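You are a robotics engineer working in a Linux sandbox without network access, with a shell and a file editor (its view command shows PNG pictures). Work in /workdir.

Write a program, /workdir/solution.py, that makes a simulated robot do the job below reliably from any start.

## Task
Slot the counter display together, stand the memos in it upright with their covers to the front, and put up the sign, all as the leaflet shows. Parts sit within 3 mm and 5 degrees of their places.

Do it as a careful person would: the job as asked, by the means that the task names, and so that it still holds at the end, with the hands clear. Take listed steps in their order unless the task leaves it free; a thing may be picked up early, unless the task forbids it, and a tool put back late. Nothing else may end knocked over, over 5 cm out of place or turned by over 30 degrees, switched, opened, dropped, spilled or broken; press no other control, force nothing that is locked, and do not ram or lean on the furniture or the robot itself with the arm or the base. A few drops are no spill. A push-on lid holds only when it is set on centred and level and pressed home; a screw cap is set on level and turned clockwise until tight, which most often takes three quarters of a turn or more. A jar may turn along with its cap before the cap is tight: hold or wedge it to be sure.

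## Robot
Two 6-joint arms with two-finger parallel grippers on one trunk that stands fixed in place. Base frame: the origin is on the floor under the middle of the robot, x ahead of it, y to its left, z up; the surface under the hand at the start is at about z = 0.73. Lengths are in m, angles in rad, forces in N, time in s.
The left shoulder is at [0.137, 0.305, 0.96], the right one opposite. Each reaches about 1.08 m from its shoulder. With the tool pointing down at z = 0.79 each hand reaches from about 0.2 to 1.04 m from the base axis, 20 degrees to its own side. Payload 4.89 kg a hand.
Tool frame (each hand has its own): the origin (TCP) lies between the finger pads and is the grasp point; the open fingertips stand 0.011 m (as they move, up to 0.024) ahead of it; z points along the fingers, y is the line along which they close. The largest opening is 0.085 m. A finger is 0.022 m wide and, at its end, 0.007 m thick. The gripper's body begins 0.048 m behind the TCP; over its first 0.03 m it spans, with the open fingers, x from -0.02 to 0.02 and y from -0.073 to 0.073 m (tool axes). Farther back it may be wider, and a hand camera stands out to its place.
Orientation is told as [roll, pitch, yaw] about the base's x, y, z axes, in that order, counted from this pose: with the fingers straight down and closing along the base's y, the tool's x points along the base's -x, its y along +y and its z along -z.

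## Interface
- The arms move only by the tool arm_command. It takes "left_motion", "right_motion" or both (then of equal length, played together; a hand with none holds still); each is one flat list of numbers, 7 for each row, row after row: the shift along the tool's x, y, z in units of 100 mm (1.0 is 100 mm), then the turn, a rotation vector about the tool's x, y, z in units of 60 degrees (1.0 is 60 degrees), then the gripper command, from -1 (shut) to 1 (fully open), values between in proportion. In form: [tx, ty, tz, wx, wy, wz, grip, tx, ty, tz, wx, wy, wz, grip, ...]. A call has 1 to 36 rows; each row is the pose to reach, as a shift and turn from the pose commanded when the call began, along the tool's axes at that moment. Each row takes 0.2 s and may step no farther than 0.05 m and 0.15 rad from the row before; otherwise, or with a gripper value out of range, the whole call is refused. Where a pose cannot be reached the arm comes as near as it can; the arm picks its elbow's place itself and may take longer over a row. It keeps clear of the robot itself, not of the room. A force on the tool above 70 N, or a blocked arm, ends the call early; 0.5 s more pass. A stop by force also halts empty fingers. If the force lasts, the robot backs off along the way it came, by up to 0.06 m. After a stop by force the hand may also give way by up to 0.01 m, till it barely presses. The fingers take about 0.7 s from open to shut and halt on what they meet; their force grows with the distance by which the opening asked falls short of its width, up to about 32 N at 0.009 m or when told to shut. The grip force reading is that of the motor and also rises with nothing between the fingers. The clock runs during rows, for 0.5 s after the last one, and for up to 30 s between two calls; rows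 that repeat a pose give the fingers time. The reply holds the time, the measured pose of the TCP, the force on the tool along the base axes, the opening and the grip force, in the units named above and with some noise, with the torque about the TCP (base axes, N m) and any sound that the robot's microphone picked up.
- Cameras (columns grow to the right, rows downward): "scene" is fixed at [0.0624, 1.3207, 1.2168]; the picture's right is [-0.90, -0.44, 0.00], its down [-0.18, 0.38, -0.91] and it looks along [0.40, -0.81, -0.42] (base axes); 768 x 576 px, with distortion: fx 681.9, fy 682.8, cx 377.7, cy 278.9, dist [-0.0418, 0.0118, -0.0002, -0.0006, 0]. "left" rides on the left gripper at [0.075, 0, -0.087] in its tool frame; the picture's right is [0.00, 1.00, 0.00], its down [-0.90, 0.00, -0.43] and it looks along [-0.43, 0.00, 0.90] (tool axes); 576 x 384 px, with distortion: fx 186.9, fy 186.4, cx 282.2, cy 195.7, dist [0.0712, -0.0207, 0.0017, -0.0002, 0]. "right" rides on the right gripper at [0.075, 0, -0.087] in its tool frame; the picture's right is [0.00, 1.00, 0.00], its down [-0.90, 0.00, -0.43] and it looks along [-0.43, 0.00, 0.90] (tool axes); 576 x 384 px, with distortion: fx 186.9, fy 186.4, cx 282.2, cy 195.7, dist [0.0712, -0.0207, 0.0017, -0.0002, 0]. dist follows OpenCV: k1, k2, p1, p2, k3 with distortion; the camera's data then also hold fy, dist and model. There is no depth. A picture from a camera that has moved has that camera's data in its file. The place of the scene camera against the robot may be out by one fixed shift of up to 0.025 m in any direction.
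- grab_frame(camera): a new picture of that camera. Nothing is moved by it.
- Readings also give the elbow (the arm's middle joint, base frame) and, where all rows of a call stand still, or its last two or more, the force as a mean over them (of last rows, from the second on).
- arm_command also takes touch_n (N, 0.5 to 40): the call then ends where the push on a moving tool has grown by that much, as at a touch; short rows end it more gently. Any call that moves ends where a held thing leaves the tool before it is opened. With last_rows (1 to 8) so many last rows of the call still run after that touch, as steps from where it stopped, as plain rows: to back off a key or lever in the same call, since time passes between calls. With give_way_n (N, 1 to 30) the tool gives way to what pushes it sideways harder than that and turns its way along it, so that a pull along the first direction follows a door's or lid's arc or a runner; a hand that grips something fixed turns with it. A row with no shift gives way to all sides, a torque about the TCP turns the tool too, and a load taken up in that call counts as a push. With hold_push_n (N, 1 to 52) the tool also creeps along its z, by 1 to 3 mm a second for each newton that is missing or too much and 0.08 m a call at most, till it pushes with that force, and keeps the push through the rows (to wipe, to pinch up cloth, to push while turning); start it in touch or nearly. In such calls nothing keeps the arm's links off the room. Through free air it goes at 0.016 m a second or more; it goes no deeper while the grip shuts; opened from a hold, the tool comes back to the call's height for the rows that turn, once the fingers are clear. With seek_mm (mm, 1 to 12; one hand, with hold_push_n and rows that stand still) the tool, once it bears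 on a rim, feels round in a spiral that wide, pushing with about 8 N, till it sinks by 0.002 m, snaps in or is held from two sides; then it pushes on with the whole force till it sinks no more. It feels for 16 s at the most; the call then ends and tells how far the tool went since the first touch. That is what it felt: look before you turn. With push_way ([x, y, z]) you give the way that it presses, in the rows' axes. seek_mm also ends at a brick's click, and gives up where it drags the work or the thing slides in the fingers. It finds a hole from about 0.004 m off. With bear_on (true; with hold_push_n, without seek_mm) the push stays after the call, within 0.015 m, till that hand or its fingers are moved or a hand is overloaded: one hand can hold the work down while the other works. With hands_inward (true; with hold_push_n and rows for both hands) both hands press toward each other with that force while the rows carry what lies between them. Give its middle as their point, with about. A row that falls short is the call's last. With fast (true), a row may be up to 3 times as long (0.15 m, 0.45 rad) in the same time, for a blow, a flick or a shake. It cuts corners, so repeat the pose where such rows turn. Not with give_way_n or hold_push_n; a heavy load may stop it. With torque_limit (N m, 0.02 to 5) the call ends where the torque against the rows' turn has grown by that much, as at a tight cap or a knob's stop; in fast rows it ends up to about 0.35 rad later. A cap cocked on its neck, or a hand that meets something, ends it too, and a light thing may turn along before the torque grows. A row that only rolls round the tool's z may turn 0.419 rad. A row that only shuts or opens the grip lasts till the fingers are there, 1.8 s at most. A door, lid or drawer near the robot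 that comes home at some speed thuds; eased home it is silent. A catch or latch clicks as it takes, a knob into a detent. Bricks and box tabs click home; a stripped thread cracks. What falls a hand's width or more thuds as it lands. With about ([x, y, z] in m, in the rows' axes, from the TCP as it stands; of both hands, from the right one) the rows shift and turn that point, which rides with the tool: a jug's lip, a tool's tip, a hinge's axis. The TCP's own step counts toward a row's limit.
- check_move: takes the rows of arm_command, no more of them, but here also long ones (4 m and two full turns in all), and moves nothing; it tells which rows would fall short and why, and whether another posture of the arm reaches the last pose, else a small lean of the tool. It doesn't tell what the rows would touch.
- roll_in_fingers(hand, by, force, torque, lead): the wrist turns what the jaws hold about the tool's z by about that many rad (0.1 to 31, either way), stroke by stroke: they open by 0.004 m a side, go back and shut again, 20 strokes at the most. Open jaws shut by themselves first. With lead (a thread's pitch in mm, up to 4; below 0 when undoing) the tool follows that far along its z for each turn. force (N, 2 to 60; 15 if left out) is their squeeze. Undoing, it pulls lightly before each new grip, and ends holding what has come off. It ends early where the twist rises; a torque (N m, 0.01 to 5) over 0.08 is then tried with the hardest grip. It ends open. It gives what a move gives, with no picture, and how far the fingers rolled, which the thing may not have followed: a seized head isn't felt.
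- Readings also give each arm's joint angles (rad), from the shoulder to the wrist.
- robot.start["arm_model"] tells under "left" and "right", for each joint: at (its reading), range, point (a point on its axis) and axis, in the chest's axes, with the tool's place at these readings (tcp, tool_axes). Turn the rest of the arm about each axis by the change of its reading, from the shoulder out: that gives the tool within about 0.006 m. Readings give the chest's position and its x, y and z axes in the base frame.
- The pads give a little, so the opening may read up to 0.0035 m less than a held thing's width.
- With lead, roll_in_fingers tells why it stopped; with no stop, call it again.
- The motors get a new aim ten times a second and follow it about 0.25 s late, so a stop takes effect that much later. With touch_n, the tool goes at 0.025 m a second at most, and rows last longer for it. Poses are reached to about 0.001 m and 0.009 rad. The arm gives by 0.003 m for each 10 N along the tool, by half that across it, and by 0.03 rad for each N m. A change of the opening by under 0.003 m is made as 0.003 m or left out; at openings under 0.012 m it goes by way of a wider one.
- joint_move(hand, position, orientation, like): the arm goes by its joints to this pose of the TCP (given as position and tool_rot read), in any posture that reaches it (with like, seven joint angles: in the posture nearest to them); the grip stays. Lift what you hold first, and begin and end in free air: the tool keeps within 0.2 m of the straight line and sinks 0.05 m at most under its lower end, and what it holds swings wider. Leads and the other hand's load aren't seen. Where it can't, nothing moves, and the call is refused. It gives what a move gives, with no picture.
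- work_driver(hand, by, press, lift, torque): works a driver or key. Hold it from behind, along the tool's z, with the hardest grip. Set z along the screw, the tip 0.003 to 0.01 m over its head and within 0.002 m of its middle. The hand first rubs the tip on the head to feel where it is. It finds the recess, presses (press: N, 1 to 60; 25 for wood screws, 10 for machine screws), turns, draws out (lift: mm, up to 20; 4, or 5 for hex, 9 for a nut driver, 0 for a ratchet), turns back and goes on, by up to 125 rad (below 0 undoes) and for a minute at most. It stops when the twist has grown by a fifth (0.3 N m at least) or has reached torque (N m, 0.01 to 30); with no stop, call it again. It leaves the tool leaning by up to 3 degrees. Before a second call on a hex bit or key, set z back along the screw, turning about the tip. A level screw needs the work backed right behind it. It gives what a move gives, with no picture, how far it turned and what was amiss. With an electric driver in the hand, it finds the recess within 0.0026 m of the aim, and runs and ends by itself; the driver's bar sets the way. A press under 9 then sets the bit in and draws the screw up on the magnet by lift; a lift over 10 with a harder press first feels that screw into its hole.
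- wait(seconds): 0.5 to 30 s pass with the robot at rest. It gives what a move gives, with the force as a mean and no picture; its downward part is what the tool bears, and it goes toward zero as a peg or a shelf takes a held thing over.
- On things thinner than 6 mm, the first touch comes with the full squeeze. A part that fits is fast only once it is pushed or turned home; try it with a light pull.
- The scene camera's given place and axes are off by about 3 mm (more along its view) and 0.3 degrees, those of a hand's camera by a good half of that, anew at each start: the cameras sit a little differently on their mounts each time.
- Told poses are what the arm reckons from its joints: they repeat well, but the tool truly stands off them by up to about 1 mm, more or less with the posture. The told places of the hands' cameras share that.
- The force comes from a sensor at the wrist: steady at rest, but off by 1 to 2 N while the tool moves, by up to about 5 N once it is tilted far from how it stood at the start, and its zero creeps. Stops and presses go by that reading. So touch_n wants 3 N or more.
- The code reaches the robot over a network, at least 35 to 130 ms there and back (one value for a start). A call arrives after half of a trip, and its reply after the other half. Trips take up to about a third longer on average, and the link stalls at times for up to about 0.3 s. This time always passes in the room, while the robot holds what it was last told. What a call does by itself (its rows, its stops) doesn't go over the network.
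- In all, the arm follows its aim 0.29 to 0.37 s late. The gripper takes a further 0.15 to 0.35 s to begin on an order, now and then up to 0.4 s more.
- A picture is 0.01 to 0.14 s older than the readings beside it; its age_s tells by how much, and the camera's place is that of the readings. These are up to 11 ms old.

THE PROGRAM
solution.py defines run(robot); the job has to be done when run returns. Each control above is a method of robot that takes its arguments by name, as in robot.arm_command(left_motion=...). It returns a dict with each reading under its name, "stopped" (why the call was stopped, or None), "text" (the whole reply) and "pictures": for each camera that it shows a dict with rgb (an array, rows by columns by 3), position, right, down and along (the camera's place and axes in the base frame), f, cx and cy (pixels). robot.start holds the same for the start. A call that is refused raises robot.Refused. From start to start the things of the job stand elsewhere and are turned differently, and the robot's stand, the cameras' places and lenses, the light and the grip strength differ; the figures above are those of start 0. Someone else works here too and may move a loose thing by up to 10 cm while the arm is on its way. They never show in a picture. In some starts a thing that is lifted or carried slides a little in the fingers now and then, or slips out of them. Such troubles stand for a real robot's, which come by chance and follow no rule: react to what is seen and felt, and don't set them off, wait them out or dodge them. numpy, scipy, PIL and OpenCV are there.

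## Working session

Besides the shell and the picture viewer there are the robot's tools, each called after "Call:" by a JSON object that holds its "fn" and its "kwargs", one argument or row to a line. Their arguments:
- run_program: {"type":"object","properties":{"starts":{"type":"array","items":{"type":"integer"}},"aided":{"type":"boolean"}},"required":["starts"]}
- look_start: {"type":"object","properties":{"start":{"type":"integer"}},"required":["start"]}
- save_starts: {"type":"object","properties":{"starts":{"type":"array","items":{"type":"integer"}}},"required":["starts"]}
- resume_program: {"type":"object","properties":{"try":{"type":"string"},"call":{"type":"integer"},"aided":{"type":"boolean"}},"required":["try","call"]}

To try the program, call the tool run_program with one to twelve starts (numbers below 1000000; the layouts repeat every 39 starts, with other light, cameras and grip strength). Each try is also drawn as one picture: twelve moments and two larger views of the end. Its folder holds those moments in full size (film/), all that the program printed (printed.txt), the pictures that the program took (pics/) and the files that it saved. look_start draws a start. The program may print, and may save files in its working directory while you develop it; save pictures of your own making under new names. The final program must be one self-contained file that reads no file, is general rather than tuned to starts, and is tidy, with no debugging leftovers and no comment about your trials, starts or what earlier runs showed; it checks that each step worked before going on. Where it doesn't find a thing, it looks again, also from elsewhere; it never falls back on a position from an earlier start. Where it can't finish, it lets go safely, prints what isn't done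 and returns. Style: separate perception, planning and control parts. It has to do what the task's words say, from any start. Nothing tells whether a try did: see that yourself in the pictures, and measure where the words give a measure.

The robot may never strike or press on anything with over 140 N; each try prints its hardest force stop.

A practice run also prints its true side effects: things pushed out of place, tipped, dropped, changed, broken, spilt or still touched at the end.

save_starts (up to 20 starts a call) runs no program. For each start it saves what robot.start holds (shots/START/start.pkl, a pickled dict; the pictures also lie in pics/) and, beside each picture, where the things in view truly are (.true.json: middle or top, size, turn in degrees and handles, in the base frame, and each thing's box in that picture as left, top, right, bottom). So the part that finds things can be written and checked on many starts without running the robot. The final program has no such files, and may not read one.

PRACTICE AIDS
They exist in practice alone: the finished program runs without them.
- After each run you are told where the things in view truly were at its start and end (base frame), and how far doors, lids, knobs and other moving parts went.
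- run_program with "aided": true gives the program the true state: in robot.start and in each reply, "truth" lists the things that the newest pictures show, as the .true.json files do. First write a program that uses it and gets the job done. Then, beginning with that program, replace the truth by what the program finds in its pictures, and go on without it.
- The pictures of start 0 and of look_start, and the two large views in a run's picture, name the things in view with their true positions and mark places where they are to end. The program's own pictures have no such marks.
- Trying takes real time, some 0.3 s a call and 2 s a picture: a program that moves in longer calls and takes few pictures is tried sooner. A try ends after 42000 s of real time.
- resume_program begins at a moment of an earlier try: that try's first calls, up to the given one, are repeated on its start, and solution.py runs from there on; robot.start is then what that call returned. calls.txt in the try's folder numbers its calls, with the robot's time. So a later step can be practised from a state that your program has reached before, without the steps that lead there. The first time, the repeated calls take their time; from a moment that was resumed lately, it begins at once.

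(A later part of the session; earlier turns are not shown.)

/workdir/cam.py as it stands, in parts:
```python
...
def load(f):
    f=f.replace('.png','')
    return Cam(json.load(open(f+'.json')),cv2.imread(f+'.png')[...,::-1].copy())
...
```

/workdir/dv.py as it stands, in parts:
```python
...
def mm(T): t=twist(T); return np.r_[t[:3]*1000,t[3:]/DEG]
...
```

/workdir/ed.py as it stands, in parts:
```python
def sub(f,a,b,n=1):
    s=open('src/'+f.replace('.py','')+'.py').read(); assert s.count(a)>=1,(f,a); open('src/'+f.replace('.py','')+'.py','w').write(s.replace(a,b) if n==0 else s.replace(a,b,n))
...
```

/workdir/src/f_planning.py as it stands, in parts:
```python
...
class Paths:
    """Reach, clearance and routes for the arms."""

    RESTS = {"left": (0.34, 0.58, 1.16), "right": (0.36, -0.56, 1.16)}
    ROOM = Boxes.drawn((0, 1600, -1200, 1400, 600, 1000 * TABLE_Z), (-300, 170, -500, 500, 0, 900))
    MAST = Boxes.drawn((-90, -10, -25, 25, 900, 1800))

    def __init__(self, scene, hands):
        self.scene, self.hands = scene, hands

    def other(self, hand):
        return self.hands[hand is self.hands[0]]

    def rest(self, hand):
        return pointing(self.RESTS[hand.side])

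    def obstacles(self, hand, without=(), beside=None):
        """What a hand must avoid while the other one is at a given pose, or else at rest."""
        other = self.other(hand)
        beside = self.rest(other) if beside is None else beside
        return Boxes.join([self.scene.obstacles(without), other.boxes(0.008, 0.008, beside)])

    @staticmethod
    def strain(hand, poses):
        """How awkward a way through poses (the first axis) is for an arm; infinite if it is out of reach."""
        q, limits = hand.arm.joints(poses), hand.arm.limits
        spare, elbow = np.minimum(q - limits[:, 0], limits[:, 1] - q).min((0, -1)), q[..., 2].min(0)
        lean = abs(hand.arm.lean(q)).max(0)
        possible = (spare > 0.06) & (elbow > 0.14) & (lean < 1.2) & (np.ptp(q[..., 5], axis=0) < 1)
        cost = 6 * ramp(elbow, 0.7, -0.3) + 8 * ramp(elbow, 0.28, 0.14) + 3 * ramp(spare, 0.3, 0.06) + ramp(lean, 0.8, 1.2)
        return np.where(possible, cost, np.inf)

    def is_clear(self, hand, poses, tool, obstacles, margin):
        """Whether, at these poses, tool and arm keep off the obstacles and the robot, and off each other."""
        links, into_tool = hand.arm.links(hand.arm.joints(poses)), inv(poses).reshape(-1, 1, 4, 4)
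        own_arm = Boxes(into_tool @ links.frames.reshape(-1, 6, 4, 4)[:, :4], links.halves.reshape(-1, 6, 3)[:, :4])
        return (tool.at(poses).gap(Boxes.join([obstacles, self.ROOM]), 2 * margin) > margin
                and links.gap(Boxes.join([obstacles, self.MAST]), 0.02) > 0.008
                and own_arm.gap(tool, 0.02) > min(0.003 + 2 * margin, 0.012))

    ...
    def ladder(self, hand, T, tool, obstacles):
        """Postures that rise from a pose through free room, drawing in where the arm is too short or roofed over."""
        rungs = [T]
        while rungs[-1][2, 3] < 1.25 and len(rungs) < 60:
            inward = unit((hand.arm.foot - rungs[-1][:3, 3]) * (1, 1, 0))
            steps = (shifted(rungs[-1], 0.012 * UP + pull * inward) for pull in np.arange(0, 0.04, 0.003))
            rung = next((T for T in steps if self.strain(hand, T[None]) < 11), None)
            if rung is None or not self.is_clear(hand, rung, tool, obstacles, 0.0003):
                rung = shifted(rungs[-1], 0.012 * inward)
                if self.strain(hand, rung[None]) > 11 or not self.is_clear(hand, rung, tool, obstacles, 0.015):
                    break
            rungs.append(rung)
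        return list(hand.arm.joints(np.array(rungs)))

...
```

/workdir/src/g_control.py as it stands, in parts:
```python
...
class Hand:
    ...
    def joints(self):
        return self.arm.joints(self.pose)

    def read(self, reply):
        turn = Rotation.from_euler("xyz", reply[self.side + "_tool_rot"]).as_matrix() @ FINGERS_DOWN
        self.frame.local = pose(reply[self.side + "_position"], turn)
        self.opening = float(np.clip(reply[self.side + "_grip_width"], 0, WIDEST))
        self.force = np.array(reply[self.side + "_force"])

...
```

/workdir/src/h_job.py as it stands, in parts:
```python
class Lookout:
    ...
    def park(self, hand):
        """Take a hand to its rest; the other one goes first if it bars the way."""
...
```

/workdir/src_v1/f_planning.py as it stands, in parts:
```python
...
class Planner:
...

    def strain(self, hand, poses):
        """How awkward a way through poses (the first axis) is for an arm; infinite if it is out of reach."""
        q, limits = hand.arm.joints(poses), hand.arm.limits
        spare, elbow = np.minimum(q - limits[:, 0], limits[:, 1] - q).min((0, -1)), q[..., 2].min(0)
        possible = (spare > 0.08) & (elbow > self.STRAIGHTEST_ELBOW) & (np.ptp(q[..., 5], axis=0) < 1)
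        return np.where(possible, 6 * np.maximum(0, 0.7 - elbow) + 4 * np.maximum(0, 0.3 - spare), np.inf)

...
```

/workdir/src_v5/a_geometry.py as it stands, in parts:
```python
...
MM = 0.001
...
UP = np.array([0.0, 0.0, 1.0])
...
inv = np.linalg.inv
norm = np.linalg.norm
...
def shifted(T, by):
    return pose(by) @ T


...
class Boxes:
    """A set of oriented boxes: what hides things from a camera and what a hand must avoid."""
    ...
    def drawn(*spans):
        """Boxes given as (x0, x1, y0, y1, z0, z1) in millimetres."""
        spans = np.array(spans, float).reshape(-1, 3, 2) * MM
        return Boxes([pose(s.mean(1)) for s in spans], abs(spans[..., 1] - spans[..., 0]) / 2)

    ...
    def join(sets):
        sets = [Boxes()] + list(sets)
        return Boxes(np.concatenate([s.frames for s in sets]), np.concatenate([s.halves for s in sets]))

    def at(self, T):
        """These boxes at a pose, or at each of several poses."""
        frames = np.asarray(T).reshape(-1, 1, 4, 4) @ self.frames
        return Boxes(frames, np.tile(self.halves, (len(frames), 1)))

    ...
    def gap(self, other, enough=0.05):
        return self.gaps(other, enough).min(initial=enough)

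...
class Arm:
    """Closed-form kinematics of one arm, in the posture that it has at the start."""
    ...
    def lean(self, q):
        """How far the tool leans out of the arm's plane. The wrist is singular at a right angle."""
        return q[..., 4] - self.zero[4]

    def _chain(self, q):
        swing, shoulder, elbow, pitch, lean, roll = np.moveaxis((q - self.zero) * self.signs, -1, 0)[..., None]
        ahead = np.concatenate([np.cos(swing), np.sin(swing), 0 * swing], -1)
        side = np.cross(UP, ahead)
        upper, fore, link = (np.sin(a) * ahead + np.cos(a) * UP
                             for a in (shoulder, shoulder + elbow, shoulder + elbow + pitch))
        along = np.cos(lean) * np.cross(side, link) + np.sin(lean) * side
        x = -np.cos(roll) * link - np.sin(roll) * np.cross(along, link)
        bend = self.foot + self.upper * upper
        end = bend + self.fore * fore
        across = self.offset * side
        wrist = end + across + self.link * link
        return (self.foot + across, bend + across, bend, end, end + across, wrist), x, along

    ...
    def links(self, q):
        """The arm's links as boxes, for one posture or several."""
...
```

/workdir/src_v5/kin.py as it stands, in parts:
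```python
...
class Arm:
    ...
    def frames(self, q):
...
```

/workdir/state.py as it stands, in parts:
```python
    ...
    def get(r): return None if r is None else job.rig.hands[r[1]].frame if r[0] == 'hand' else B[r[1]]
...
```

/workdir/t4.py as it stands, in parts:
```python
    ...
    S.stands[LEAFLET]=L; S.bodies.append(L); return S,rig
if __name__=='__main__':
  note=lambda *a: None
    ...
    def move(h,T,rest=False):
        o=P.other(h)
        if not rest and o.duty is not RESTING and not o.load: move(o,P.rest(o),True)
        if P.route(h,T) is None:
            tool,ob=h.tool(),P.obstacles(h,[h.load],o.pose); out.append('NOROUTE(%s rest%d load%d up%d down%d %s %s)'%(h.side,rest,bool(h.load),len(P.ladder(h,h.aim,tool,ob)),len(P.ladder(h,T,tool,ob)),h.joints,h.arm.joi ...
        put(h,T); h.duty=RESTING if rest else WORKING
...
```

```bash
cd /workdir && cat t14.py; cat dv.py; cat build.sh; cat harness.py; cat mkres.py; cat state.py; (timeout 200 python3 t4.py 12)
```

```text
from dv import *
job=restored(sys.argv[1],int(sys.argv[2])); P=job.planner
for h in job.rig.hands:
    print(h.side,h.duty,h.load and h.load.shape.name,mm(h.aim),h.arm.joints(h.aim),P.strain(h,h.aim[None]),h.asked)
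    tool,obs=h.tool(),P.obstacles(h,[h.load],P.other(h).pose)
    up=P.ladder(h,h.aim,tool,obs); print('  ',len(up),tool.at(h.aim).gap(obs),h.arm.links(h.joints).gap(obs,.05), P.route(h,P.rest(h)) is not None)
"""offline helpers"""
import glob,json,os,pickle,sys
import numpy as np,cv2
for f in sorted(glob.glob('/workdir/src/[a-z]_*.py')): exec(compile(open(f).read(),f,'exec'))
np.set_printoptions(precision=2,suppress=True,linewidth=170)
CAM_NOM=pose([0.075,0,-0.087],np.array([[0,1,0],[-0.9026,0,-0.4304],[-0.4304,0,0.9026]]).T)
def loadpic(f):
    f=f.replace('.png',''); d=json.load(open(f+'.json')); d['rgb']=cv2.imread(f+'.png')[...,::-1].copy(); return d
def mkview(f,mount,opening=0.085):
    v=View(loadpic(f),mount,Boxes())
    if 'scene' not in f: v.robot_boxes=gripper_boxes(opening,False).at(v.told@inv(CAM_NOM)).grown(0.001)
    return v
def draw(view,fitter,bodies,scale=3,crop=True,gain=1.0,pad=15):
    im=cv2.resize(np.clip(view.rgb[...,::-1]*float(gain),0,255).astype(np.uint8),None,fx=scale,fy=scale,interpolation=cv2.INTER_CUBIC); px=[]
    for t in fitter.traces([view],bodies):
        t.look(2); o,w=t.nearest(0.8); px.append(t.pixels)
        for p,ww in zip(t.pixels,w):
            q=(p+0.5)*scale-0.5
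            cv2.circle(im,(int(q[0]*16),int(q[1]*16)),14,(0,255,0) if ww>0.4 else (255,0,255),-1,cv2.LINE_AA,4)
    if crop and px:
        px=np.concatenate(px); a=np.maximum(px.min(0)-pad,0).astype(int)*scale; b=(px.max(0)+pad).astype(int)*scale
        im=im[int(a[1]):int(b[1]),int(a[0]):int(b[0])]
    return im
def tile(ims,out,W=1800):
    rows=[];cur=[];w=0
    for im in ims:
        if w+im.shape[1]>W and cur: rows.append(cur);cur=[];w=0
        cur.append(im[:,:W]);w+=im.shape[1]
    rows.append(cur); R=[]
    for r in rows:
        h=max(i.shape[0] for i in r); x=np.hstack([cv2.copyMakeBorder(i,0,h-i.shape[0],0,0,0) for i in r]); R.append(cv2.copyMakeBorder(x,0,0,0,W-x.shape[1],0))
    cv2.imwrite(out,np.vstack(R),[1,90])
def mm(T): t=twist(T); return np.r_[t[:3]*1000,t[3:]/DEG]
def filled(rack):
    L=[]
    for sh,T in RACK_SEATS[rack.shape]:
        b=Body(sh,T,rack); b.seat=T; L.append(b)
    return L

class Replay:
    """a robot that plays back a logged try"""
    class Refused(Exception): pass
    def __init__(s,folder):
        s.folder=folder; s.log=pickle.load(open(folder+'/log.pkl','rb')); s.k=0
        s.files=[f for f in sorted(glob.glob(folder+'/pics/*.png'),key=lambda f:int(f.split('/')[-1].split('_')[0])) if '/000_' not in f]; s.index={}
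        n=0
        for k,(name,kw,r) in enumerate(s.log):
            if name=='grab_frame': s.index[k]=s.files[n] if n<len(s.files) else None; n+=1
        s.start=s.fill(0)
    def fill(s,k):
        r=dict(s.log[k][2])
        if r.get('pictures'): r['pictures']={c:{**p,'rgb':cv2.imread(s.index[k] if k else f'{s.folder}/pics/000_{c}.png')[...,::-1].copy()} for c,p in r['pictures'].items()}
        return r
    def __getattr__(s,name):
        def call(**kw):
            s.k+=1
            if s.k>=len(s.log): raise EOFError
            assert s.log[s.k][0]==name,(s.k,name,s.log[s.k][0])
            return s.fill(s.k)
        return call

def logged_views(folder,first=0,last=10**9):
    """all views of a logged try: list of (call, camera, View), and the rig"""
    rp=Replay(folder); rig=Rig(rp); out=[]; H={h.side:h for h in rig.hands}
    for k,(name,kw,r) in enumerate(rp.log):
        if k>last: break
        if 'left_position' in r:
            for h in rig.hands: h.read(r)
        if r.get('pictures') and k>=first:
            for c,p in rp.fill(k)['pictures'].items(): out.append((k,c,rig.view(H.get(c),p)))
    return out,rig
def onplane(v,px,z):
    K=np.array([[v.focal[0],0,v.centre[0]],[0,v.focal[1],v.centre[1]],[0,0,1]])
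    d=v.pose[:3,:3]@np.r_[cv2.undistortPoints(np.array([[px]],float),K,v.dist)[0,0],1]; return v.pose[:3,3]+d*(z-v.pose[2,3])/d[2]
def truth_world(i):
    """approximate poses (x,y,yaw) of base and racks from the truth of shots/i (short rack: 3 of its memos only)"""
    from tr import things
    T=things(i%39); W={}
    def of(n): return [t for t in T if t['name']==n]
    def st(c,yaw): return standing(c[0],c[1],.73,yaw*DEG)
    b=of('display base')[0]; W[BASE]=st(b['centre'],b['yaw'])
    u=of('slotted upright'); W[UPRIGHT_RACK]=st(np.mean([t['centre'] for t in u],0),u[0]['yaw']+90)
    n=of('name rail')[0]; W[RAIL_RACK]=st(np.mean([t['centre'] for t in [n]+of('slotted rail')],0),n['yaw'])
    m=of('pocket memo'); g=[[m[0]]]
    for it in range(3):
        for t in m:
            for o in g[0]:
                d=carry(inv(st(o['centre'],o['yaw'])),t['centre'])
                if t not in g[0] and abs(d[0])<.004 and abs(o['yaw']-t['yaw'])<2: g[0].append(t)
    g.append([t for t in m if t not in g[0]]); g.sort(key=len)
    for sh,L in zip((SHORT_RACK,LONG_RACK),g):
        F=st(L[0]['centre'],L[0]['yaw']); y=carry(inv(F),[t['centre'] for t in L])[:,1]
        W[sh]=F@pose((0,(y.min()+y.max())/2 if sh is LONG_RACK else y.min()+.063,0))
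    return W

def note(*a): print(*a)

def restored(folder,call):
    """a Job in the state that a logged try had at a call (no robot behind it)"""
    exec(open('/workdir/state.py').read(),globals()); rp=Replay('runs/'+folder); job=Job(rp); rp.k=call
    st=pickle.load(open('runs/'+folder+'/states.pkl','rb'))
    if call not in st: sys.exit(str(sorted(st)))
    r=next(rp.log[k][2] for k in range(call,-1,-1) if 'left_position' in rp.log[k][2])
    for h in job.rig.hands: h.read(r)
    _restore(job,st[call]); return job

def view_at(job,k,firm=True,old=False):
    rig=job.rig; rp=rig.robot
    r=next(rp.log[j][2] for j in range(k,-1,-1) if 'left_position' in rp.log[j][2])
    for h in rig.hands: h.read(r)
    (c,p),=rp.fill(k)['pictures'].items()
    if old: p['cx']+=.5; p['cy']+=.5
    return rig.view({h.side:h for h in rig.hands}.get(c),p,firm and c!='scene')
#!/bin/sh
# dev build (with notes and log); "final" strips the note lines and the harness
cd /workdir
if [ "$1" = final ]; then cat src/[a-z]_*.py | grep -v '^ *note(' > solution.py; else cat src/[a-z]_*.py state.py harness.py > solution.py; fi
python3 -m py_compile solution.py && wc -l solution.py


import pickle as _pickle, traceback as _tb, time as _time
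_run = run
class _Logged:
    def __init__(s, robot):
        s._r = robot; s.log = []; s.Refused = robot.Refused; s.start = robot.start; s._add('start', {}, robot.start)
    def _add(s, name, kw, r):
        r = dict(r)
        if r.get('pictures'): r['pictures'] = {c: {k: v for k, v in p.items() if k != 'rgb'} for c, p in r['pictures'].items()}
        s.log.append((name, kw, r))
    def __getattr__(s, name):
        def call(**kw):
            r = getattr(s._r, name)(**kw); s._add(name, kw, r); return r
        return call
_NOTES = []
def note(*a):
    _NOTES.append(f'[{len(_ROBOT.log)-1}] ' + ' '.join(np.array2string(x, precision=2, suppress_small=True, max_line_width=200) if isinstance(x, np.ndarray) else f'{x:.2f}' if isinstance(x, float) else str(x) for x in a))
def run(robot):
    global _ROBOT
    _ROBOT = _Logged(robot); t = _time.time()
    try: _run(_ROBOT)
    except Exception: print(_tb.format_exc()[-300:]); note(_tb.format_exc())
    finally:
        note('real', _time.time() - t, 'cpu', _time.process_time())
        _pickle.dump(_ROBOT.log, open('log.pkl', 'wb')); _pickle.dump(_STATES, open('states.pkl', 'wb')); open('notes.txt', 'w').write('\n'.join(_NOTES) + '\n')
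def mm(T): t = twist(T); return np.r_[t[:3] * 1000, t[3:] / DEG]
"""mkres.py folder call [script] : solution.py that restores the state at that call and runs script's go(job) (default: job.assemble())"""
import sys,pickle,glob,base64
folder='runs/'+sys.argv[1]; st=pickle.load(open(folder+'/states.pkl','rb')); k=int(sys.argv[2])
if k not in st: sys.exit('have '+str(sorted(st)))
start=pickle.load(open(folder+'/log.pkl','rb'))[0][2]
src=''.join(open(f).read() for f in sorted(glob.glob('src/[a-z]_*.py')))
src+=(open(sys.argv[3]).read() if len(sys.argv)>3 else 'def go(job): job.assemble()\n')
src+='''
def run(robot):
    import pickle, base64
    state, model = pickle.loads(base64.b64decode(%r))
    robot.start.update(model)
    job = Job(robot); _restore(job, state); go(job)
'''%base64.b64encode(pickle.dumps((st[k],{x:start[x] for x in ('arm_model','chest position')})))
open('solution.py','w').write(src+open('state.py').read()+open('harness.py').read())
def _snap(job):
    sc = job.scene; B = list(sc.bodies) + [b for b in job.lost if b not in sc.bodies]
    frames = [h.frame for h in job.rig.hands]
    def ref(b): return None if b is None else ('hand', frames.index(b)) if b in frames else ('body', B.index(b))
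    return dict(bodies=[(b.shape.name, b.local, b.seat, b.play, ref(b.parent), b.colour, b in sc.bodies) for b in B],
                stands={s.name: B.index(b) for s, b in sc.stands.items()},
                hands=[(h.mount.local, ref(h.load), h.duty, h.aim, h.asked) for h in job.rig.hands],
                scene=job.rig.scene_mount.local, calibrated=job.rig.calibrated,
                fallen=[(B.index(b), T) for b, T in job.lost.items()],
                steps=[(ref(s.part), s.origin and (ref(s.origin[0]),) + tuple(s.origin[1:]), s.done, getattr(s, 'home', s.seat), getattr(s, 'stuck', False)) for s in job.steps])
def _restore(job, d):
    S = {s.name: s for s in (BASE, UPRIGHT, MEMO, SIGN, LEAFLET, NAME_RAIL, RAIL, UPRIGHT_RACK, RAIL_RACK, LONG_RACK, SHORT_RACK)}
    B = [Body(S[r[0]], r[1]) for r in d['bodies']]
    def get(r): return None if r is None else job.rig.hands[r[1]].frame if r[0] == 'hand' else B[r[1]]
    for b, r in zip(B, d['bodies']): b.seat, b.play, b.parent, b.colour = r[2], r[3], get(r[4]), r[5]
    job.scene.bodies[:] = [b for b, r in zip(B, d['bodies']) if r[6]]
    job.scene.stands.update({S[n]: B[k] for n, k in d['stands'].items()})
    for h, r in zip(job.rig.hands, d['hands']): h.mount.local, h.load, h.duty, h.aim, h.asked = r[0], get(r[1]), {x: x for x in (RESTING, WORKING, WATCHING)}[r[2]], r[3], r[4]
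    job.rig.scene_mount.local, job.rig.calibrated = d['scene'], d['calibrated']
    job.lost.update({B[k]: T for k, T in d['fallen']})
    for s, r in zip(job.steps, d['steps']): s.part, s.origin, s.done, s.home, s.stuck = get(r[0]), r[1] and (get(r[1][0]),) + tuple(r[1][1:]), r[2], *(r[3:] or (s.seat, False))
_STATES = {}
def _keep(job): _STATES[len(_ROBOT.log) - 1] = _snap(job); return ''
12 26s [r0 3 -41 22] L{26,0.9} L8{29,0.8} R{27,0.8} R{27,0.9} L20+4{35,0.9}p0 L20+4{26,0.8}p9 L28{26,0.9}p9 L24+10{26,0.9}p9 R{26,0.9} R{27,0.9} R{27,0.9} R{26,0.9} R{27,0.9} R{27,0.9} R8{21,0.9} NOROUTE(left rest1 load0 up12 down9 [ 0.69  0.96  1.46  3.59  2.22 -1.84] [-0.95 -0.47  1.88  1.41  1.57 -0.95]) R{28,0.9} R{28,0.9} R{28,0.8}
```

```bash
cd /workdir && cat > t4dbg.py <<'EOF'
src=open('t4.py').read()
src=src.replace("out.append('NOROUTE(%s","dbg(P,h,T); out.append('NOROUTE(%s")
pre='''
def dbg(P,hand,goal):
    tool, obstacles = hand.tool(), P.obstacles(hand, [hand.load], P.other(hand).pose)
    up, down = P.ladder(hand, hand.aim, tool, obstacles), P.ladder(hand, goal, tool, obstacles)
    print('aim',mm(hand.aim),'other',mm(P.other(hand).pose))
    def gaps(q):
        poses=hand.arm.tool(q); links, into_tool = hand.arm.links(hand.arm.joints(poses)), inv(poses).reshape(-1, 1, 4, 4)
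        own_arm = Boxes(into_tool @ links.frames.reshape(-1, 6, 4, 4)[:, :4], links.halves.reshape(-1, 6, 3)[:, :4])
        return np.array([tool.at(poses).gap(obstacles),tool.at(poses).gap(P.ROOM),links.gap(obstacles),links.gap(P.MAST),own_arm.gap(tool)])*1000
    for q in up[::3]+[up[-1]]: print('up',q,hand.arm.tool(q)[:3,3],gaps(q))
    for s in np.linspace(0,1,11):
        q=up[-1]*(1-s)+down[-1]*s; print('%.1f'%s,q,hand.arm.tool(q)[:3,3],gaps(q))
'''
src=src.replace("if __name__",pre+"if __name__")
exec(src)
EOF
timeout 300 python3 t4dbg.py 12
```

```text
aim [700.46 -95.36 925.75 106.88  61.71  77.66] other [ 820.04  -28.24  970.94 -137.17 -108.32   -9.59]
up [ 0.69  0.96  1.46  3.59  2.22 -1.84] [ 0.7  -0.1   0.93] [34.08 50.   50.   50.   27.65]
up [ 0.69  0.9   1.47  3.54  2.22 -1.84] [ 0.7  -0.1   0.96] [50.   50.   50.   50.   27.65]
up [ 0.69  0.84  1.47  3.48  2.22 -1.84] [ 0.7 -0.1  1. ] [50.   50.   41.14 50.   27.65]
up [ 0.69  0.78  1.46  3.42  2.22 -1.84] [ 0.7  -0.1   1.03] [27.99 50.   32.86 50.   27.65]
up [ 0.69  0.75  1.45  3.37  2.22 -1.84] [ 0.7  -0.1   1.06] [ 5.58 50.   19.61 50.   27.65]
0.0 [ 0.69  0.75  1.45  3.37  2.22 -1.84] [ 0.7  -0.1   1.06] [ 5.58 50.   19.61 50.   27.65]
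0.1 [ 0.53  0.63  1.47  3.15  2.16 -1.75] [0.76 0.01 1.09] [-20.72  50.     4.98  50.    25.1 ]
0.2 [ 0.37  0.52  1.48  2.93  2.09 -1.66] [0.8  0.12 1.12] [39.3  50.   50.   50.   29.86]
0.3 [ 0.2   0.4   1.49  2.72  2.03 -1.57] [0.8  0.24 1.15] [50.   50.   50.   50.   39.11]
0.4 [ 0.04  0.29  1.51  2.5   1.96 -1.48] [0.78 0.35 1.18] [50.   50.   50.   50.   48.43]
0.5 [-0.13  0.17  1.52  2.28  1.9  -1.4 ] [0.73 0.45 1.2 ] [50.   50.   50.   50.   46.26]
0.6 [-0.29  0.05  1.54  2.06  1.83 -1.31] [0.66 0.53 1.21] [50.   50.   50.   50.   41.41]
0.7 [-0.46 -0.06  1.55  1.84  1.77 -1.22] [0.58 0.58 1.23] [50.   50.   50.   50.   34.18]
0.8 [-0.62 -0.18  1.57  1.62  1.7  -1.13] [0.5  0.61 1.24] [50.   50.   50.   50.   39.83]
0.9 [-0.78 -0.29  1.58  1.4   1.64 -1.04] [0.41 0.6  1.25] [50.   50.   50.   50.   45.43]
1.0 [-0.95 -0.41  1.59  1.18  1.57 -0.95] [0.34 0.58 1.26] [50. 50. 50. 50. 50.]
12 26s [r0 3 -41 22] L{26,0.9} L8{29,0.8} R{27,0.8} R{27,0.9} L20+4{35,0.9}p0 L20+4{26,0.8}p9 L28{26,0.9}p9 L24+10{26,0.9}p9 R{26,0.9} R{27,0.9} R{27,0.9} R{26,0.9} R{27,0.9} R{27,0.9} R8{21,0.9} NOROUTE(left rest1 load0 up12 down9 [ 0.69  0.96  1.46  3.59  2.22 -1.84] [-0.95 -0.47  1.88  1.41  1.57 -0.95]) R{28,0.9} R{28,0.9} R{28,0.8}
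```

```bash
cd /workdir && (timeout 560 python3 t4.py 2 3 4 5 6 8 9 10 11 13 14 16 18 19 21 22 > o1.txt 2>&1 &) ; timeout 560 python3 t4.py 23 24 25 26 27 28 29 30 31 32 33 35 36 37 38 > o2.txt 2>&1; sleep 15; cat o1.txt o2.txt | sed -E 's/\{[0-9]+,[0-9.]+\}//g' | cut -c1-260
```

```text
2 18s L L4 L L4 L+2p0 L+2p0 Lp0 L+12p0 L L L L L L L L L L
3 25s L8 L L L L16@-65+4p0 L20@-65+4p0 L24@-76p0 L20@-78+10p0 L L L L4 L L L8 L L L
4 17s L L L L L+2p0 L+2p0 Lp0 L+12p0 L L L L L L L L L L
5 28s L L L L L4+2p0 L16+4{-}p0 L24p0 L24+10p0 L L L L L L L L L NOROUTE(right rest1 load0 up8 down9 [ 0.87  0.96  1.34  3.4   2.39 -1.74] [-0.85 -0.45  1.87  1.42  1.57 -0.85]) L
6 22s [l0 2 -41 -24] L L L L16 L24+4p0 L28+4p0 L32p0 L24@-67+10p0 L L L4 L L L12 L L L16 L12
8 17s L L L L L+2p0 L+2p0 Lp0 L+12p0 L L L L L L L L L L
9 28s [r0 18 -40 2] L16 L8 L4 L4 L20+4p0 L28+4p0 L32p9 L36+10p9 R R R R R R R4 R R R
10 15s L L4 L4 L4 L+2p0 L+2p0 Lp0 L+12p0 L L L L L L L L L L
11 17s L4 L12 L8 L12 L+2p0 L+2p0 Lp0 L+12p0 L L L L L L L L L L
13 27s [r20 15 -42 1] L8 L4 L L4 L16+4p0 L28+4{-}p0 L36{-}p0 L40+10{-}p0 L L L L L L L12 NOROUTE(right rest1 load0 up9 down9 [ 0.62  0.95  1.29  3.26  1.88 -1.91] [-0.85 -0.45  1.87  1.42  1.57 -0.85]) L L L
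14 25s L32 R R R L12+2p-9 L28+4{-}p9 L36p9 L40+10{-}p8 R12 R R R12 R R R16 R R R
16 30s [l0 -29 33 22] L L L L L4+2p0 L20+4{-}p0 L12p0 L16+10p0 L L L L L L L L L L
18 23s L4 L L L8 L4+2p0 L16+4p0 L24p0 NOROUTE(right rest1 load0 up5 down9 [0.48 0.62 2.08 3.93 2.02 0.68] [-0.85 -0.45  1.87  1.42  1.57 -0.85]) L24+10p0 NOROUTE(right rest1 load0 up5 down9 [0.44 0.63 2.07 3.92 1.99 0.67] [-0.85 -0.45  1.87  1.42  1.57 -0.85])
19 25s L12 L4 L L L20@-65+4p9 L20@-65+4p0 L32p0 L20@-67+10p9 L L L R8 R R R8 R R R
23 19s L L L L L+2p0 L+2p0 Lp0 L+12p0 L L L L L L L L L NOROUTE(right rest1 load0 up11 down9 [ 1.08  1.27  0.74  3.25  1.85 -2.  ] [-0.85 -0.45  1.87  1.42  1.57 -0.85]) L
24 28s [r0 24 -35 11] L24 L12 L4 L L16+4p0 L20+4p0 L20p9 L20+10p9 R8 R R R12 R R R12 R R R
25 24s [r3 9 -38 21] L L8 R R L16@-65+4p0 L20@-65+4p9 L28@-65p9 L24@-100+10pr0 R8 R R R16 R R R24 R4 NOROUTE(left rest1 load0 up11 down9 [ 0.72  1.01  1.34  3.51  2.25 -1.83] [-0.95 -0.47  1.88  1.41  1.57 -0.95]) R R
26 17s L L4 L L L+2p0 L+2p0 Lp0 L+12p0 L L L L L L L L L L
27 18s L4 L L L4 L+2p0 L+2p0 Lp0 L+12p0 L L L L L L L L L L
28 16s L L L L L+2p0 L+2p0 Lp0 L+12p0 L L L L L L L L L L
29 29s [r0 5 -36 -8] L12 L8 L L4 L20@-65+4p9 L24@-65+4p0 L32@-65p0 L24@-78+10p9 L L L R12 R R R12 R R R
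30 16s L L L L4 L+2p0 L+2p0 Lp0 L+12p0 L L L L L L L L L L
31 15s L L L12 L8 L+2p0 L+2p0 Lp0 L+12p0 L L L L L L L L4 L NOROUTE(left rest0 load0 up25 down1 [-0.57 -0.2   2.2   2.    1.57 -2.6 ] [-0.98 -0.71  2.53  1.82  1.57 -2.6 ]) L
32 22s [r0 -9 26 15] R R R R R36@-76+10p18 L32+4p8 L32p9 L24+10p8 R R R R R R R R R R
33 32s L L L L L+2p0 L4+2p0 L20p0 L24+10p0 L NOROUTE(right rest1 load0 up17 down9 [ 0.78  0.74  2.16  4.03  2.31 -1.8 ] [-0.85 -0.45  1.87  1.42  1.57 -0.85]) L L L L L L L L L
35 22s L L L L L+2p0 L+2p0 Lp0 L4+12p0 L L L L L L L L L L
36 25s L36 R R R L4@-76+2p0 L32+4p0 L32p9 L4@-109+12p9 L20 L4 L R12 R R R12 R R R
37 26s L L L L L4+2p0 L16+4{-}p0 L28{-}p0 L36+10{-}p0 L L L L L L L L NOROUTE(right rest1 load0 up10 down9 [ 0.91  0.92  1.43  3.43  2.42 -1.72] [-0.85 -0.45  1.87  1.42  1.57 -0.85]) L NOROUTE(right rest1 load0 up9 down9 [ 0.92  1.09  1.05  3.22  2.43 -1.71] 
38 17s L L L L L+2p0 L+2p0 Lp0 L+12p0 L L L L L L L L L L
```

```bash
cd /workdir && sed -i "s/    for q in up\[::3\]+\[up\[-1\]\]: print('up',q,hand.arm.tool(q)\[:3,3\],gaps(q))/    for q in up[::3]+[up[-1]]: print('up',q,hand.arm.tool(q)[:3,3],gaps(q))\n    for dz in np.arange(-.08,.03,.01): q=hand.arm.joints(shifted(goal,dz*UP)); print('goal %.2f'%dz,q,hand.arm.tool(q)[:3,3],gaps(q))/" t4dbg.py && timeout 300 python3 t4dbg.py 31 | grep -v '^up\|^[01]\.'
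```

```text
aim [446.5  509.58 970.96 152.65  95.39   0.  ] other [ 360. -560. 1160.    0.  180.    0.]
goal -0.08 [-0.98 -0.55  2.71  2.15  1.57 -2.6 ] [0.28 0.51 0.86] [ 8. 50. 50. 50. 50.]
goal -0.07 [-0.98 -0.58  2.68  2.1   1.57 -2.6 ] [0.28 0.51 0.87] [ 8.   50.   50.   46.84 50.  ]
goal -0.06 [-0.98 -0.61  2.66  2.05  1.57 -2.6 ] [0.28 0.51 0.88] [ 8.   50.   50.   37.53 50.  ]
goal -0.05 [-0.98 -0.63  2.64  2.01  1.57 -2.6 ] [0.28 0.51 0.89] [10.25 50.   50.   29.51 50.  ]
goal -0.04 [-0.98 -0.65  2.62  1.97  1.57 -2.6 ] [0.28 0.51 0.9 ] [20.25 50.   50.   22.62 50.  ]
goal -0.03 [-0.98 -0.67  2.6   1.93  1.57 -2.6 ] [0.28 0.51 0.91] [30.25 50.   50.   16.72 50.  ]
goal -0.02 [-0.98 -0.68  2.57  1.89  1.57 -2.6 ] [0.28 0.51 0.92] [40.25 50.   50.   11.67 50.  ]
goal -0.01 [-0.98 -0.7   2.55  1.85  1.57 -2.6 ] [0.28 0.51 0.93] [50.   50.   50.    7.37 50.  ]
goal -0.00 [-0.98 -0.71  2.53  1.82  1.57 -2.6 ] [0.28 0.51 0.94] [50.   50.   50.    3.74 50.  ]
goal 0.01 [-0.98 -0.72  2.5   1.79  1.57 -2.6 ] [0.28 0.51 0.95] [50.  50.  50.   0.7 50. ]
goal 0.02 [-0.98 -0.72  2.48  1.76  1.57 -2.6 ] [0.28 0.51 0.96] [50.   50.   50.   -1.82 50.  ]
31 14s L{35,0.9} L{36,0.9} L12{36,0.9} L8{36,0.9} L+2{36,0.7}p0 L+2{27,0.8}p0 L{26,0.6}p0 L+12{26,0.6}p0 L{35,0.5} L{27,0.7} L{28,0.7} L{35,0.6} L{28,0.7} L{27,0.6} L{27,0.6} L4{28,0.6} L{28,0.6} NOROUTE(left rest0 load0 up25 down1 [-0.57 -0.2   2.2   2.    1.57 -2.6 ] [-0.98 -0.71  2.53  1.82  1.57 -2.6 ]) L{29,0.8}
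```

```bash
cd /workdir && cat > t30.py <<'EOF'
from dv import *
for f in sorted(glob.glob('runs/01[2-6]_start*')):
    if not os.path.exists(f+'/log.pkl'): continue
    log=pickle.load(open(f+'/log.pkl','rb')); s=log[0][2]
    try: arms={h:Arm(s['arm_model'][h],np.array(s['chest position'])) for h in ('left','right')}
    except Exception as e: continue
    best={}
    for k,(n,kw,r) in enumerate(log):
        if 'left_elbow' in r:
            for h in arms:
                e=np.array(r[h+'_elbow']); d=norm(e[:2]-(-.05,0))
                if d<best.get(h,(9,))[0]: best[h]=(d,k,e,np.array(r[h+'_joint angles'])[Arm.JOINTS])
        for name in r:
            if 'out of reach' in name: print(f,k,name[:60],str(r[name])[:200])
    for h,(d,k,e,q) in best.items():
        if d<.22:
            ch=arms[h]._chain(q)[0]
            print(f[5:],h,'%.3f'%d,k,e,q,ch[1],ch[2],'gap %.0f'%(1000*arms[h].links(q).gap(Paths.MAST,.1)))
EOF
python3 t30.py
```

```text
012_start127 left 0.184 707 [-0.1   0.18  1.27] [-0.97 -0.75  2.49  1.95  1.05 -2.48] [0.01 0.11 1.27] [-0.1   0.18  1.27] gap -11
runs/013_start164 255 right hand out of reach, approached as far as the arm can row 5 (row 5: the arm would meet the robot's body; short by 0.011 m and 0.0 rad)
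runs/016_start196 373 right hand out of reach, approached as far as the arm can row 27 (row 27: the arm would meet the robot's body; short by 0.003 m and 0.017 rad)
016_start199 left 0.180 837 [-0.05  0.18  1.29] [-1.12 -0.67  2.58  2.16  1.1   2.07] [0.07 0.12 1.29] [-0.05  0.18  1.29] gap 36
runs/016_start202 398 left hand out of reach, approached as far as the arm can row 3 (row 3: joint 3 at its end (1 is at the shoulder); short by 0.007 m and 0.017 rad)
runs/016_start202 399 left hand out of reach, approached as far as the arm can row 1 (row 1: joint 3 at its end (1 is at the shoulder); short by 0.014 m and 0.035 rad)
runs/016_start202 400 left hand out of reach, approached as far as the arm can row 1 (row 1: joint 3 at its end (1 is at the shoulder); short by 0.018 m and 0.052 rad)
runs/016_start202 401 left hand out of reach, approached as far as the arm can row 1 (row 1: joint 3 at its end (1 is at the shoulder); short by 0.023 m and 0.052 rad)
runs/016_start202 402 left hand out of reach, approached as far as the arm can row 1 (row 1: joint 3 at its end (1 is at the shoulder); short by 0.028 m and 0.07 rad)
runs/016_start202 403 left hand out of reach, approached as far as the arm can row 1 (row 1: joint 3 at its end (1 is at the shoulder); short by 0.032 m and 0.087 rad)
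runs/016_start202 404 left hand out of reach, approached as far as the arm can row 1 (row 1: joint 3 at its end (1 is at the shoulder); short by 0.035 m and 0.105 rad)
runs/016_start202 405 left hand out of reach, approached as far as the arm can row 1 (row 1: joint 3 at its end (1 is at the shoulder); short by 0.038 m and 0.105 rad)
runs/016_start202 406 left hand out of reach, approached as far as the arm can row 1 (row 1: joint 3 at its end (1 is at the shoulder); short by 0.02 m and 0.052 rad)
runs/016_start202 407 left hand out of reach, approached as far as the arm can row 1 (row 1: joint 3 at its end (1 is at the shoulder); short by 0.021 m and 0.052 rad)
runs/016_start202 411 left hand out of reach, approached as far as the arm can row 2 (row 2: joint 3 at its end (1 is at the shoulder); short by 0.006 m and 0.0 rad)
runs/016_start212 58 left hand out of reach, approached as far as the arm can row 17 (row 17: the arm would meet the robot's body; short by 0.011 m and 0.0 rad)
016_start212 left 0.198 58 [-0.15  0.17  1.23] [-0.84 -0.89  2.05  1.32  1.37 -0.83] [-0.06  0.08  1.23] [-0.16  0.17  1.23] gap -47
runs/016_start215 132 left hand out of reach, approached as far as the arm can row 16 (row 16: the arm would meet the robot's body; short by 0.005 m and 0.157 rad)
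016_start215 left 0.091 132 [-0.04  0.09  1.21] [-1.26 -0.95  2.01  1.02  1.6   2.09] [0.08 0.05 1.21] [-0.05  0.09  1.21] gap -9
```

```bash
cd /workdir && cat > /tmp/e.py <<'EOF'
from ed import *
sub('src/a_geometry.py','''    def _chain(self, q):''','''    def room(self, q, post):
        """How far the upper arm and the elbow stay from an upright post."""
        swing, shoulder = np.moveaxis((q - self.zero) * self.signs, -1, 0)[:2]
        (x, y), cos, sin = post - self.foot[:2], np.cos(swing), np.sin(swing)
        spans = (x * cos + y * sin, self.upper * np.sin(shoulder)), (y * cos - x * sin, self.offset)
        return np.hypot(*(at - np.clip(at, np.minimum(end, 0), np.maximum(end, 0)) for at, end in spans))

    def _chain(self, q):''')
sub('src/f_planning.py','''    MAST = Boxes.drawn((-90, -10, -25, 25, 900, 1800))
''','''    MAST = np.array([-0.05, 0.0])
''')
sub('src/f_planning.py','''    @staticmethod
    def strain(hand, poses):''','''    def strain(self, hand, poses):''')
sub('src/f_planning.py','''        lean = abs(hand.arm.lean(q)).max(0)
        possible = (spare > 0.06) & (elbow > 0.14) & (lean < 1.2) & (np.ptp(q[..., 5], axis=0) < 1)
''','''        lean, room = abs(hand.arm.lean(q)).max(0), hand.arm.room(q, self.MAST).min(0)
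        possible = (spare > 0.06) & (elbow > 0.14) & (lean < 1.2) & (room > 0.118) & (np.ptp(q[..., 5], axis=0) < 1)
''')
sub('src/f_planning.py','''        links, into_tool = hand.arm.links(hand.arm.joints(poses)), inv(poses).reshape(-1, 1, 4, 4)
''','''        q = hand.arm.joints(poses)
        links, into_tool = hand.arm.links(q), inv(poses).reshape(-1, 1, 4, 4)
''')
sub('src/f_planning.py','''                and links.gap(Boxes.join([obstacles, self.MAST]), 0.02) > 0.008
''','''                and links.gap(obstacles, 0.02) > 0.008 and hand.arm.room(q, self.MAST).min() > 0.112
''')
sub('src/f_planning.py','''            steps = (shifted(rungs[-1], 0.012 * UP + pull * inward) for pull in np.arange(0, 0.04, 0.003))
''','''            steps = (shifted(rungs[-1], 0.012 * UP + pull * MM * inward) for pull in sorted(range(-12, 40, 3), key=abs))
''')
EOF
python3 /tmp/e.py 2>&1 || (cp /tmp/e.py e_tmp.py && python3 e_tmp.py); grep -n "strain(" src/*.py | grep -v "self.strain\|def " ; sed -i 's/links.gap(P.MAST),/hand.arm.room(q,P.MAST),/' t4dbg.py; cat > t31.py <<'EOF'
from dv import *
s=pickle.load(open('shots/0/start.pkl','rb')); a=Arm(s['arm_model']['left'],np.array(s['chest position']))
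for q in ([-0.97,-0.75,2.49,1.95,1.05,-2.48],[-0.84,-0.89,2.05,1.32,1.37,-0.83],[-1.26,-0.95,2.01,1.02,1.6,2.09],[-1.12,-0.67,2.58,2.16,1.1,2.07]): print(a.room(np.array(q),Paths.MAST))
EOF
python3 t31.py; timeout 300 python3 t4.py 31 10 20 4 | cut -c1-300
```

```text
Traceback (most recent call last):
  File "/tmp/e.py", line 2, in <module>
    sub('src/a_geometry.py','''    def _chain(self, q):''','''    def room(self, q, post):
    ~~~^^^^^^^^^^^^^^^^^^^^^^^^^^^^^^^^^^^^^^^^^^^^^^^^^^^^^^^^^^^^^^^^^^^^^^^^^^^^^^^^^^^
  File "/workdir/ed.py", line 2, in sub
    s=open('src/'+f.replace('.py','')+'.py').read(); assert s.count(a)>=1,(f,a); open('src/'+f.replace('.py','')+'.py','w').write(s.replace(a,b) if n==0 else s.replace(a,b,n))
      ~~~~^^^^^^^^^^^^^^^^^^^^^^^^^^^^^^^^^^
FileNotFoundError: [Errno 2] No such file or directory: 'src/src/a_geometry.py'
src/f_planning.py:301:            costs = costs + self.seat_strain(hand, step, base, holds)
src/f_planning.py:338:        costs = np.tile(costs + self.seat_strain(taker, step, self.scene.stands[BASE].pose, holds), len(HANDLING[shape].turns))
src/f_planning.py:374:                seating = self.seat_strain(hand, step, base_poses[:, None], holds[some])
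31 14s L{35,0.9} L{36,0.9} L12{36,0.9} L8{36,0.9} L+2{36,0.7}p0 L+2{27,0.8}p0 L{26,0.6}p0 L+12{26,0.6}p0 L{35,0.5} L{27,0.7} L{28,0.7} L{35,0.6} L{28,0.7} L{27,0.6} L{27,0.6} L4{28,0.6} L{28,0.6} NOROUTE(left rest0 load0 up25 down1 [-0.57 -0.2   2.2   2.    1.57 -2.6 ] [-0.98 -0.71  2.53  1.82  1.57
10 16s L{35,0.9} L4{35,0.9} L4{36,0.9} L4{28,0.8} L+2{36,0.7}p0 L+2{27,0.7}p0 L{34,0.7}p0 L+12{34,0.7}p0 L{27,0.7} L{27,0.6} L{27,0.6} L{27,0.7} L{27,0.6} L{27,0.9} L{27,0.6} L{28,0.6} L{28,0.8} L{29,0.8}
20 18s L12{27,0.9} L12{36,0.9} L12{28,0.9} L12{36,0.9} L+2{36,0.5}p0 L+2{34,0.5}p0 L{34,0.5}p0 L+12{34,0.5}p0 L{34,0.7} L{35,0.5} L{36,0.4} L{34,0.7} L{35,0.5} L{36,0.4} L{35,0.7} L{28,0.5} L{38,0.4} L{35,0.3}
4 16s L{27,0.9} L{28,0.9} L{28,0.9} L{35,0.9} L+2{36,0.6}p0 L+2{35,0.6}p0 L{34,0.6}p0 L+12{34,0.5}p0 L{34,0.7} L{35,0.7} L{35,0.5} L{34,0.7} L{35,0.7} L{35,0.5} L{35,0.7} L{28,0.7} L{28,0.5} L{35,0.5}Traceback (most recent call last):
  File "/workdir/e_tmp.py", line 2, in <module>
    sub('src/a_geometry.py','''    def _chain(self, q):''','''    def room(self, q, post):
    ~~~^^^^^^^^^^^^^^^^^^^^^^^^^^^^^^^^^^^^^^^^^^^^^^^^^^^^^^^^^^^^^^^^^^^^^^^^^^^^^^^^^^^
            """How far the upper arm and the elbow stay from an upright post."""
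            ^^^^^^^^^^^^^^^^^^^^^^^^^^^^^^^^^^^^^^^^^^^^^^^^^^^^^^^^^^^^^^^^^^^^
    ...<4 lines>...
    
    
        def _chain(self, q):''')
        ^^^^^^^^^^^^^^^^^^^^^^^^
  File "/workdir/ed.py", line 2, in sub
    s=open('src/'+f.replace('.py','')+'.py').read(); assert s.count(a)>=1,(f,a); open('src/'+f.replace('.py','')+'.py','w').write(s.replace(a,b) if n==0 else s.replace(a,b,n))
      ~~~~^^^^^^^^^^^^^^^^^^^^^^^^^^^^^^^^^^
FileNotFoundError: [Errno 2] No such file or directory: 'src/src/a_geometry.py'
Traceback (most recent call last):
  File "/workdir/t31.py", line 3, in <module>
    for q in ([-0.97,-0.75,2.49,1.95,1.05,-2.48],[-0.84,-0.89,2.05,1.32,1.37,-0.83],[-1.26,-0.95,2.01,1.02,1.6,2.09],[-1.12,-0.67,2.58,2.16,1.1,2.07]): print(a.room(np.array(q),Paths.MAST))
                                                                                                                                                              ^^^^^^
AttributeError: 'Arm' object has no attribute 'room'
```

```bash
cd /workdir && cat ed.py && sed -i "s#'src/#'#" e_tmp.py && python3 e_tmp.py && python3 t31.py; timeout 300 python3 t4.py 31 10 20 4 | cut -c1-300
```

```text
def sub(f,a,b,n=1):
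    s=open('src/'+f.replace('.py','')+'.py').read(); assert s.count(a)>=1,(f,a); open('src/'+f.replace('.py','')+'.py','w').write(s.replace(a,b) if n==0 else s.replace(a,b,n))
def cut(f,a,b,new):
    s=open('src/'+f.replace('.py','')+'.py').read(); i=s.index(a); j=s.index(b,i) if b else len(s); open('src/'+f.replace('.py','')+'.py','w').write(s[:i]+new+s[j:])
0.1194985954752394
0.08531356292426025
0.08772649778324432
0.16192901089993744
31 15s L{35,0.9} L{36,0.9} L12{36,0.9} L8{36,0.9} L+2{36,0.7}p0 L+2{27,0.8}p0 L{26,0.6}p0 L+12{26,0.6}p0 L{35,0.5} L{27,0.7} L{28,0.7} L{35,0.6} L{28,0.7} L{27,0.6} L{27,0.6} L4{28,0.6} L{28,0.6} L{29,0.8}
10 15s L{35,0.9} L4{35,0.9} L4{36,0.9} L4{28,0.8} L+2{36,0.7}p0 L+2{27,0.7}p0 L{34,0.7}p0 L+12{34,0.7}p0 L{27,0.7} L{27,0.6} L{27,0.6} L{27,0.7} L{27,0.6} L{27,0.9} L{27,0.6} L{28,0.6} L{28,0.8} L{29,0.8}
20 18s L12{27,0.9} L12{36,0.9} L12{28,0.9} L12{36,0.9} L+2{36,0.5}p0 L+2{34,0.5}p0 L{34,0.5}p0 L+12{34,0.5}p0 L{34,0.7} L{35,0.5} L{36,0.4} L{34,0.7} L{35,0.5} L{36,0.4} L{35,0.7} L{28,0.5} L{38,0.4} L{35,0.3}
4 14s L{27,0.9} L{28,0.9} L{28,0.9} L{35,0.9} L+2{36,0.6}p0 L+2{35,0.6}p0 L{34,0.6}p0 L+12{34,0.5}p0 L{34,0.7} L{35,0.7} L{35,0.5} L{34,0.7} L{35,0.7} L{35,0.5} L{35,0.7} L{28,0.7} L{28,0.5} L{35,0.5}
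```

```bash
cd /workdir && sed -i 's/(room > 0.118)/(room > 0.112)/; s/self.MAST).min() > 0.112/self.MAST).min() > 0.106/' src/f_planning.py && ./build.sh && rm -rf src_v6 && cp -r src src_v6
```

```text
2216 solution.py
```

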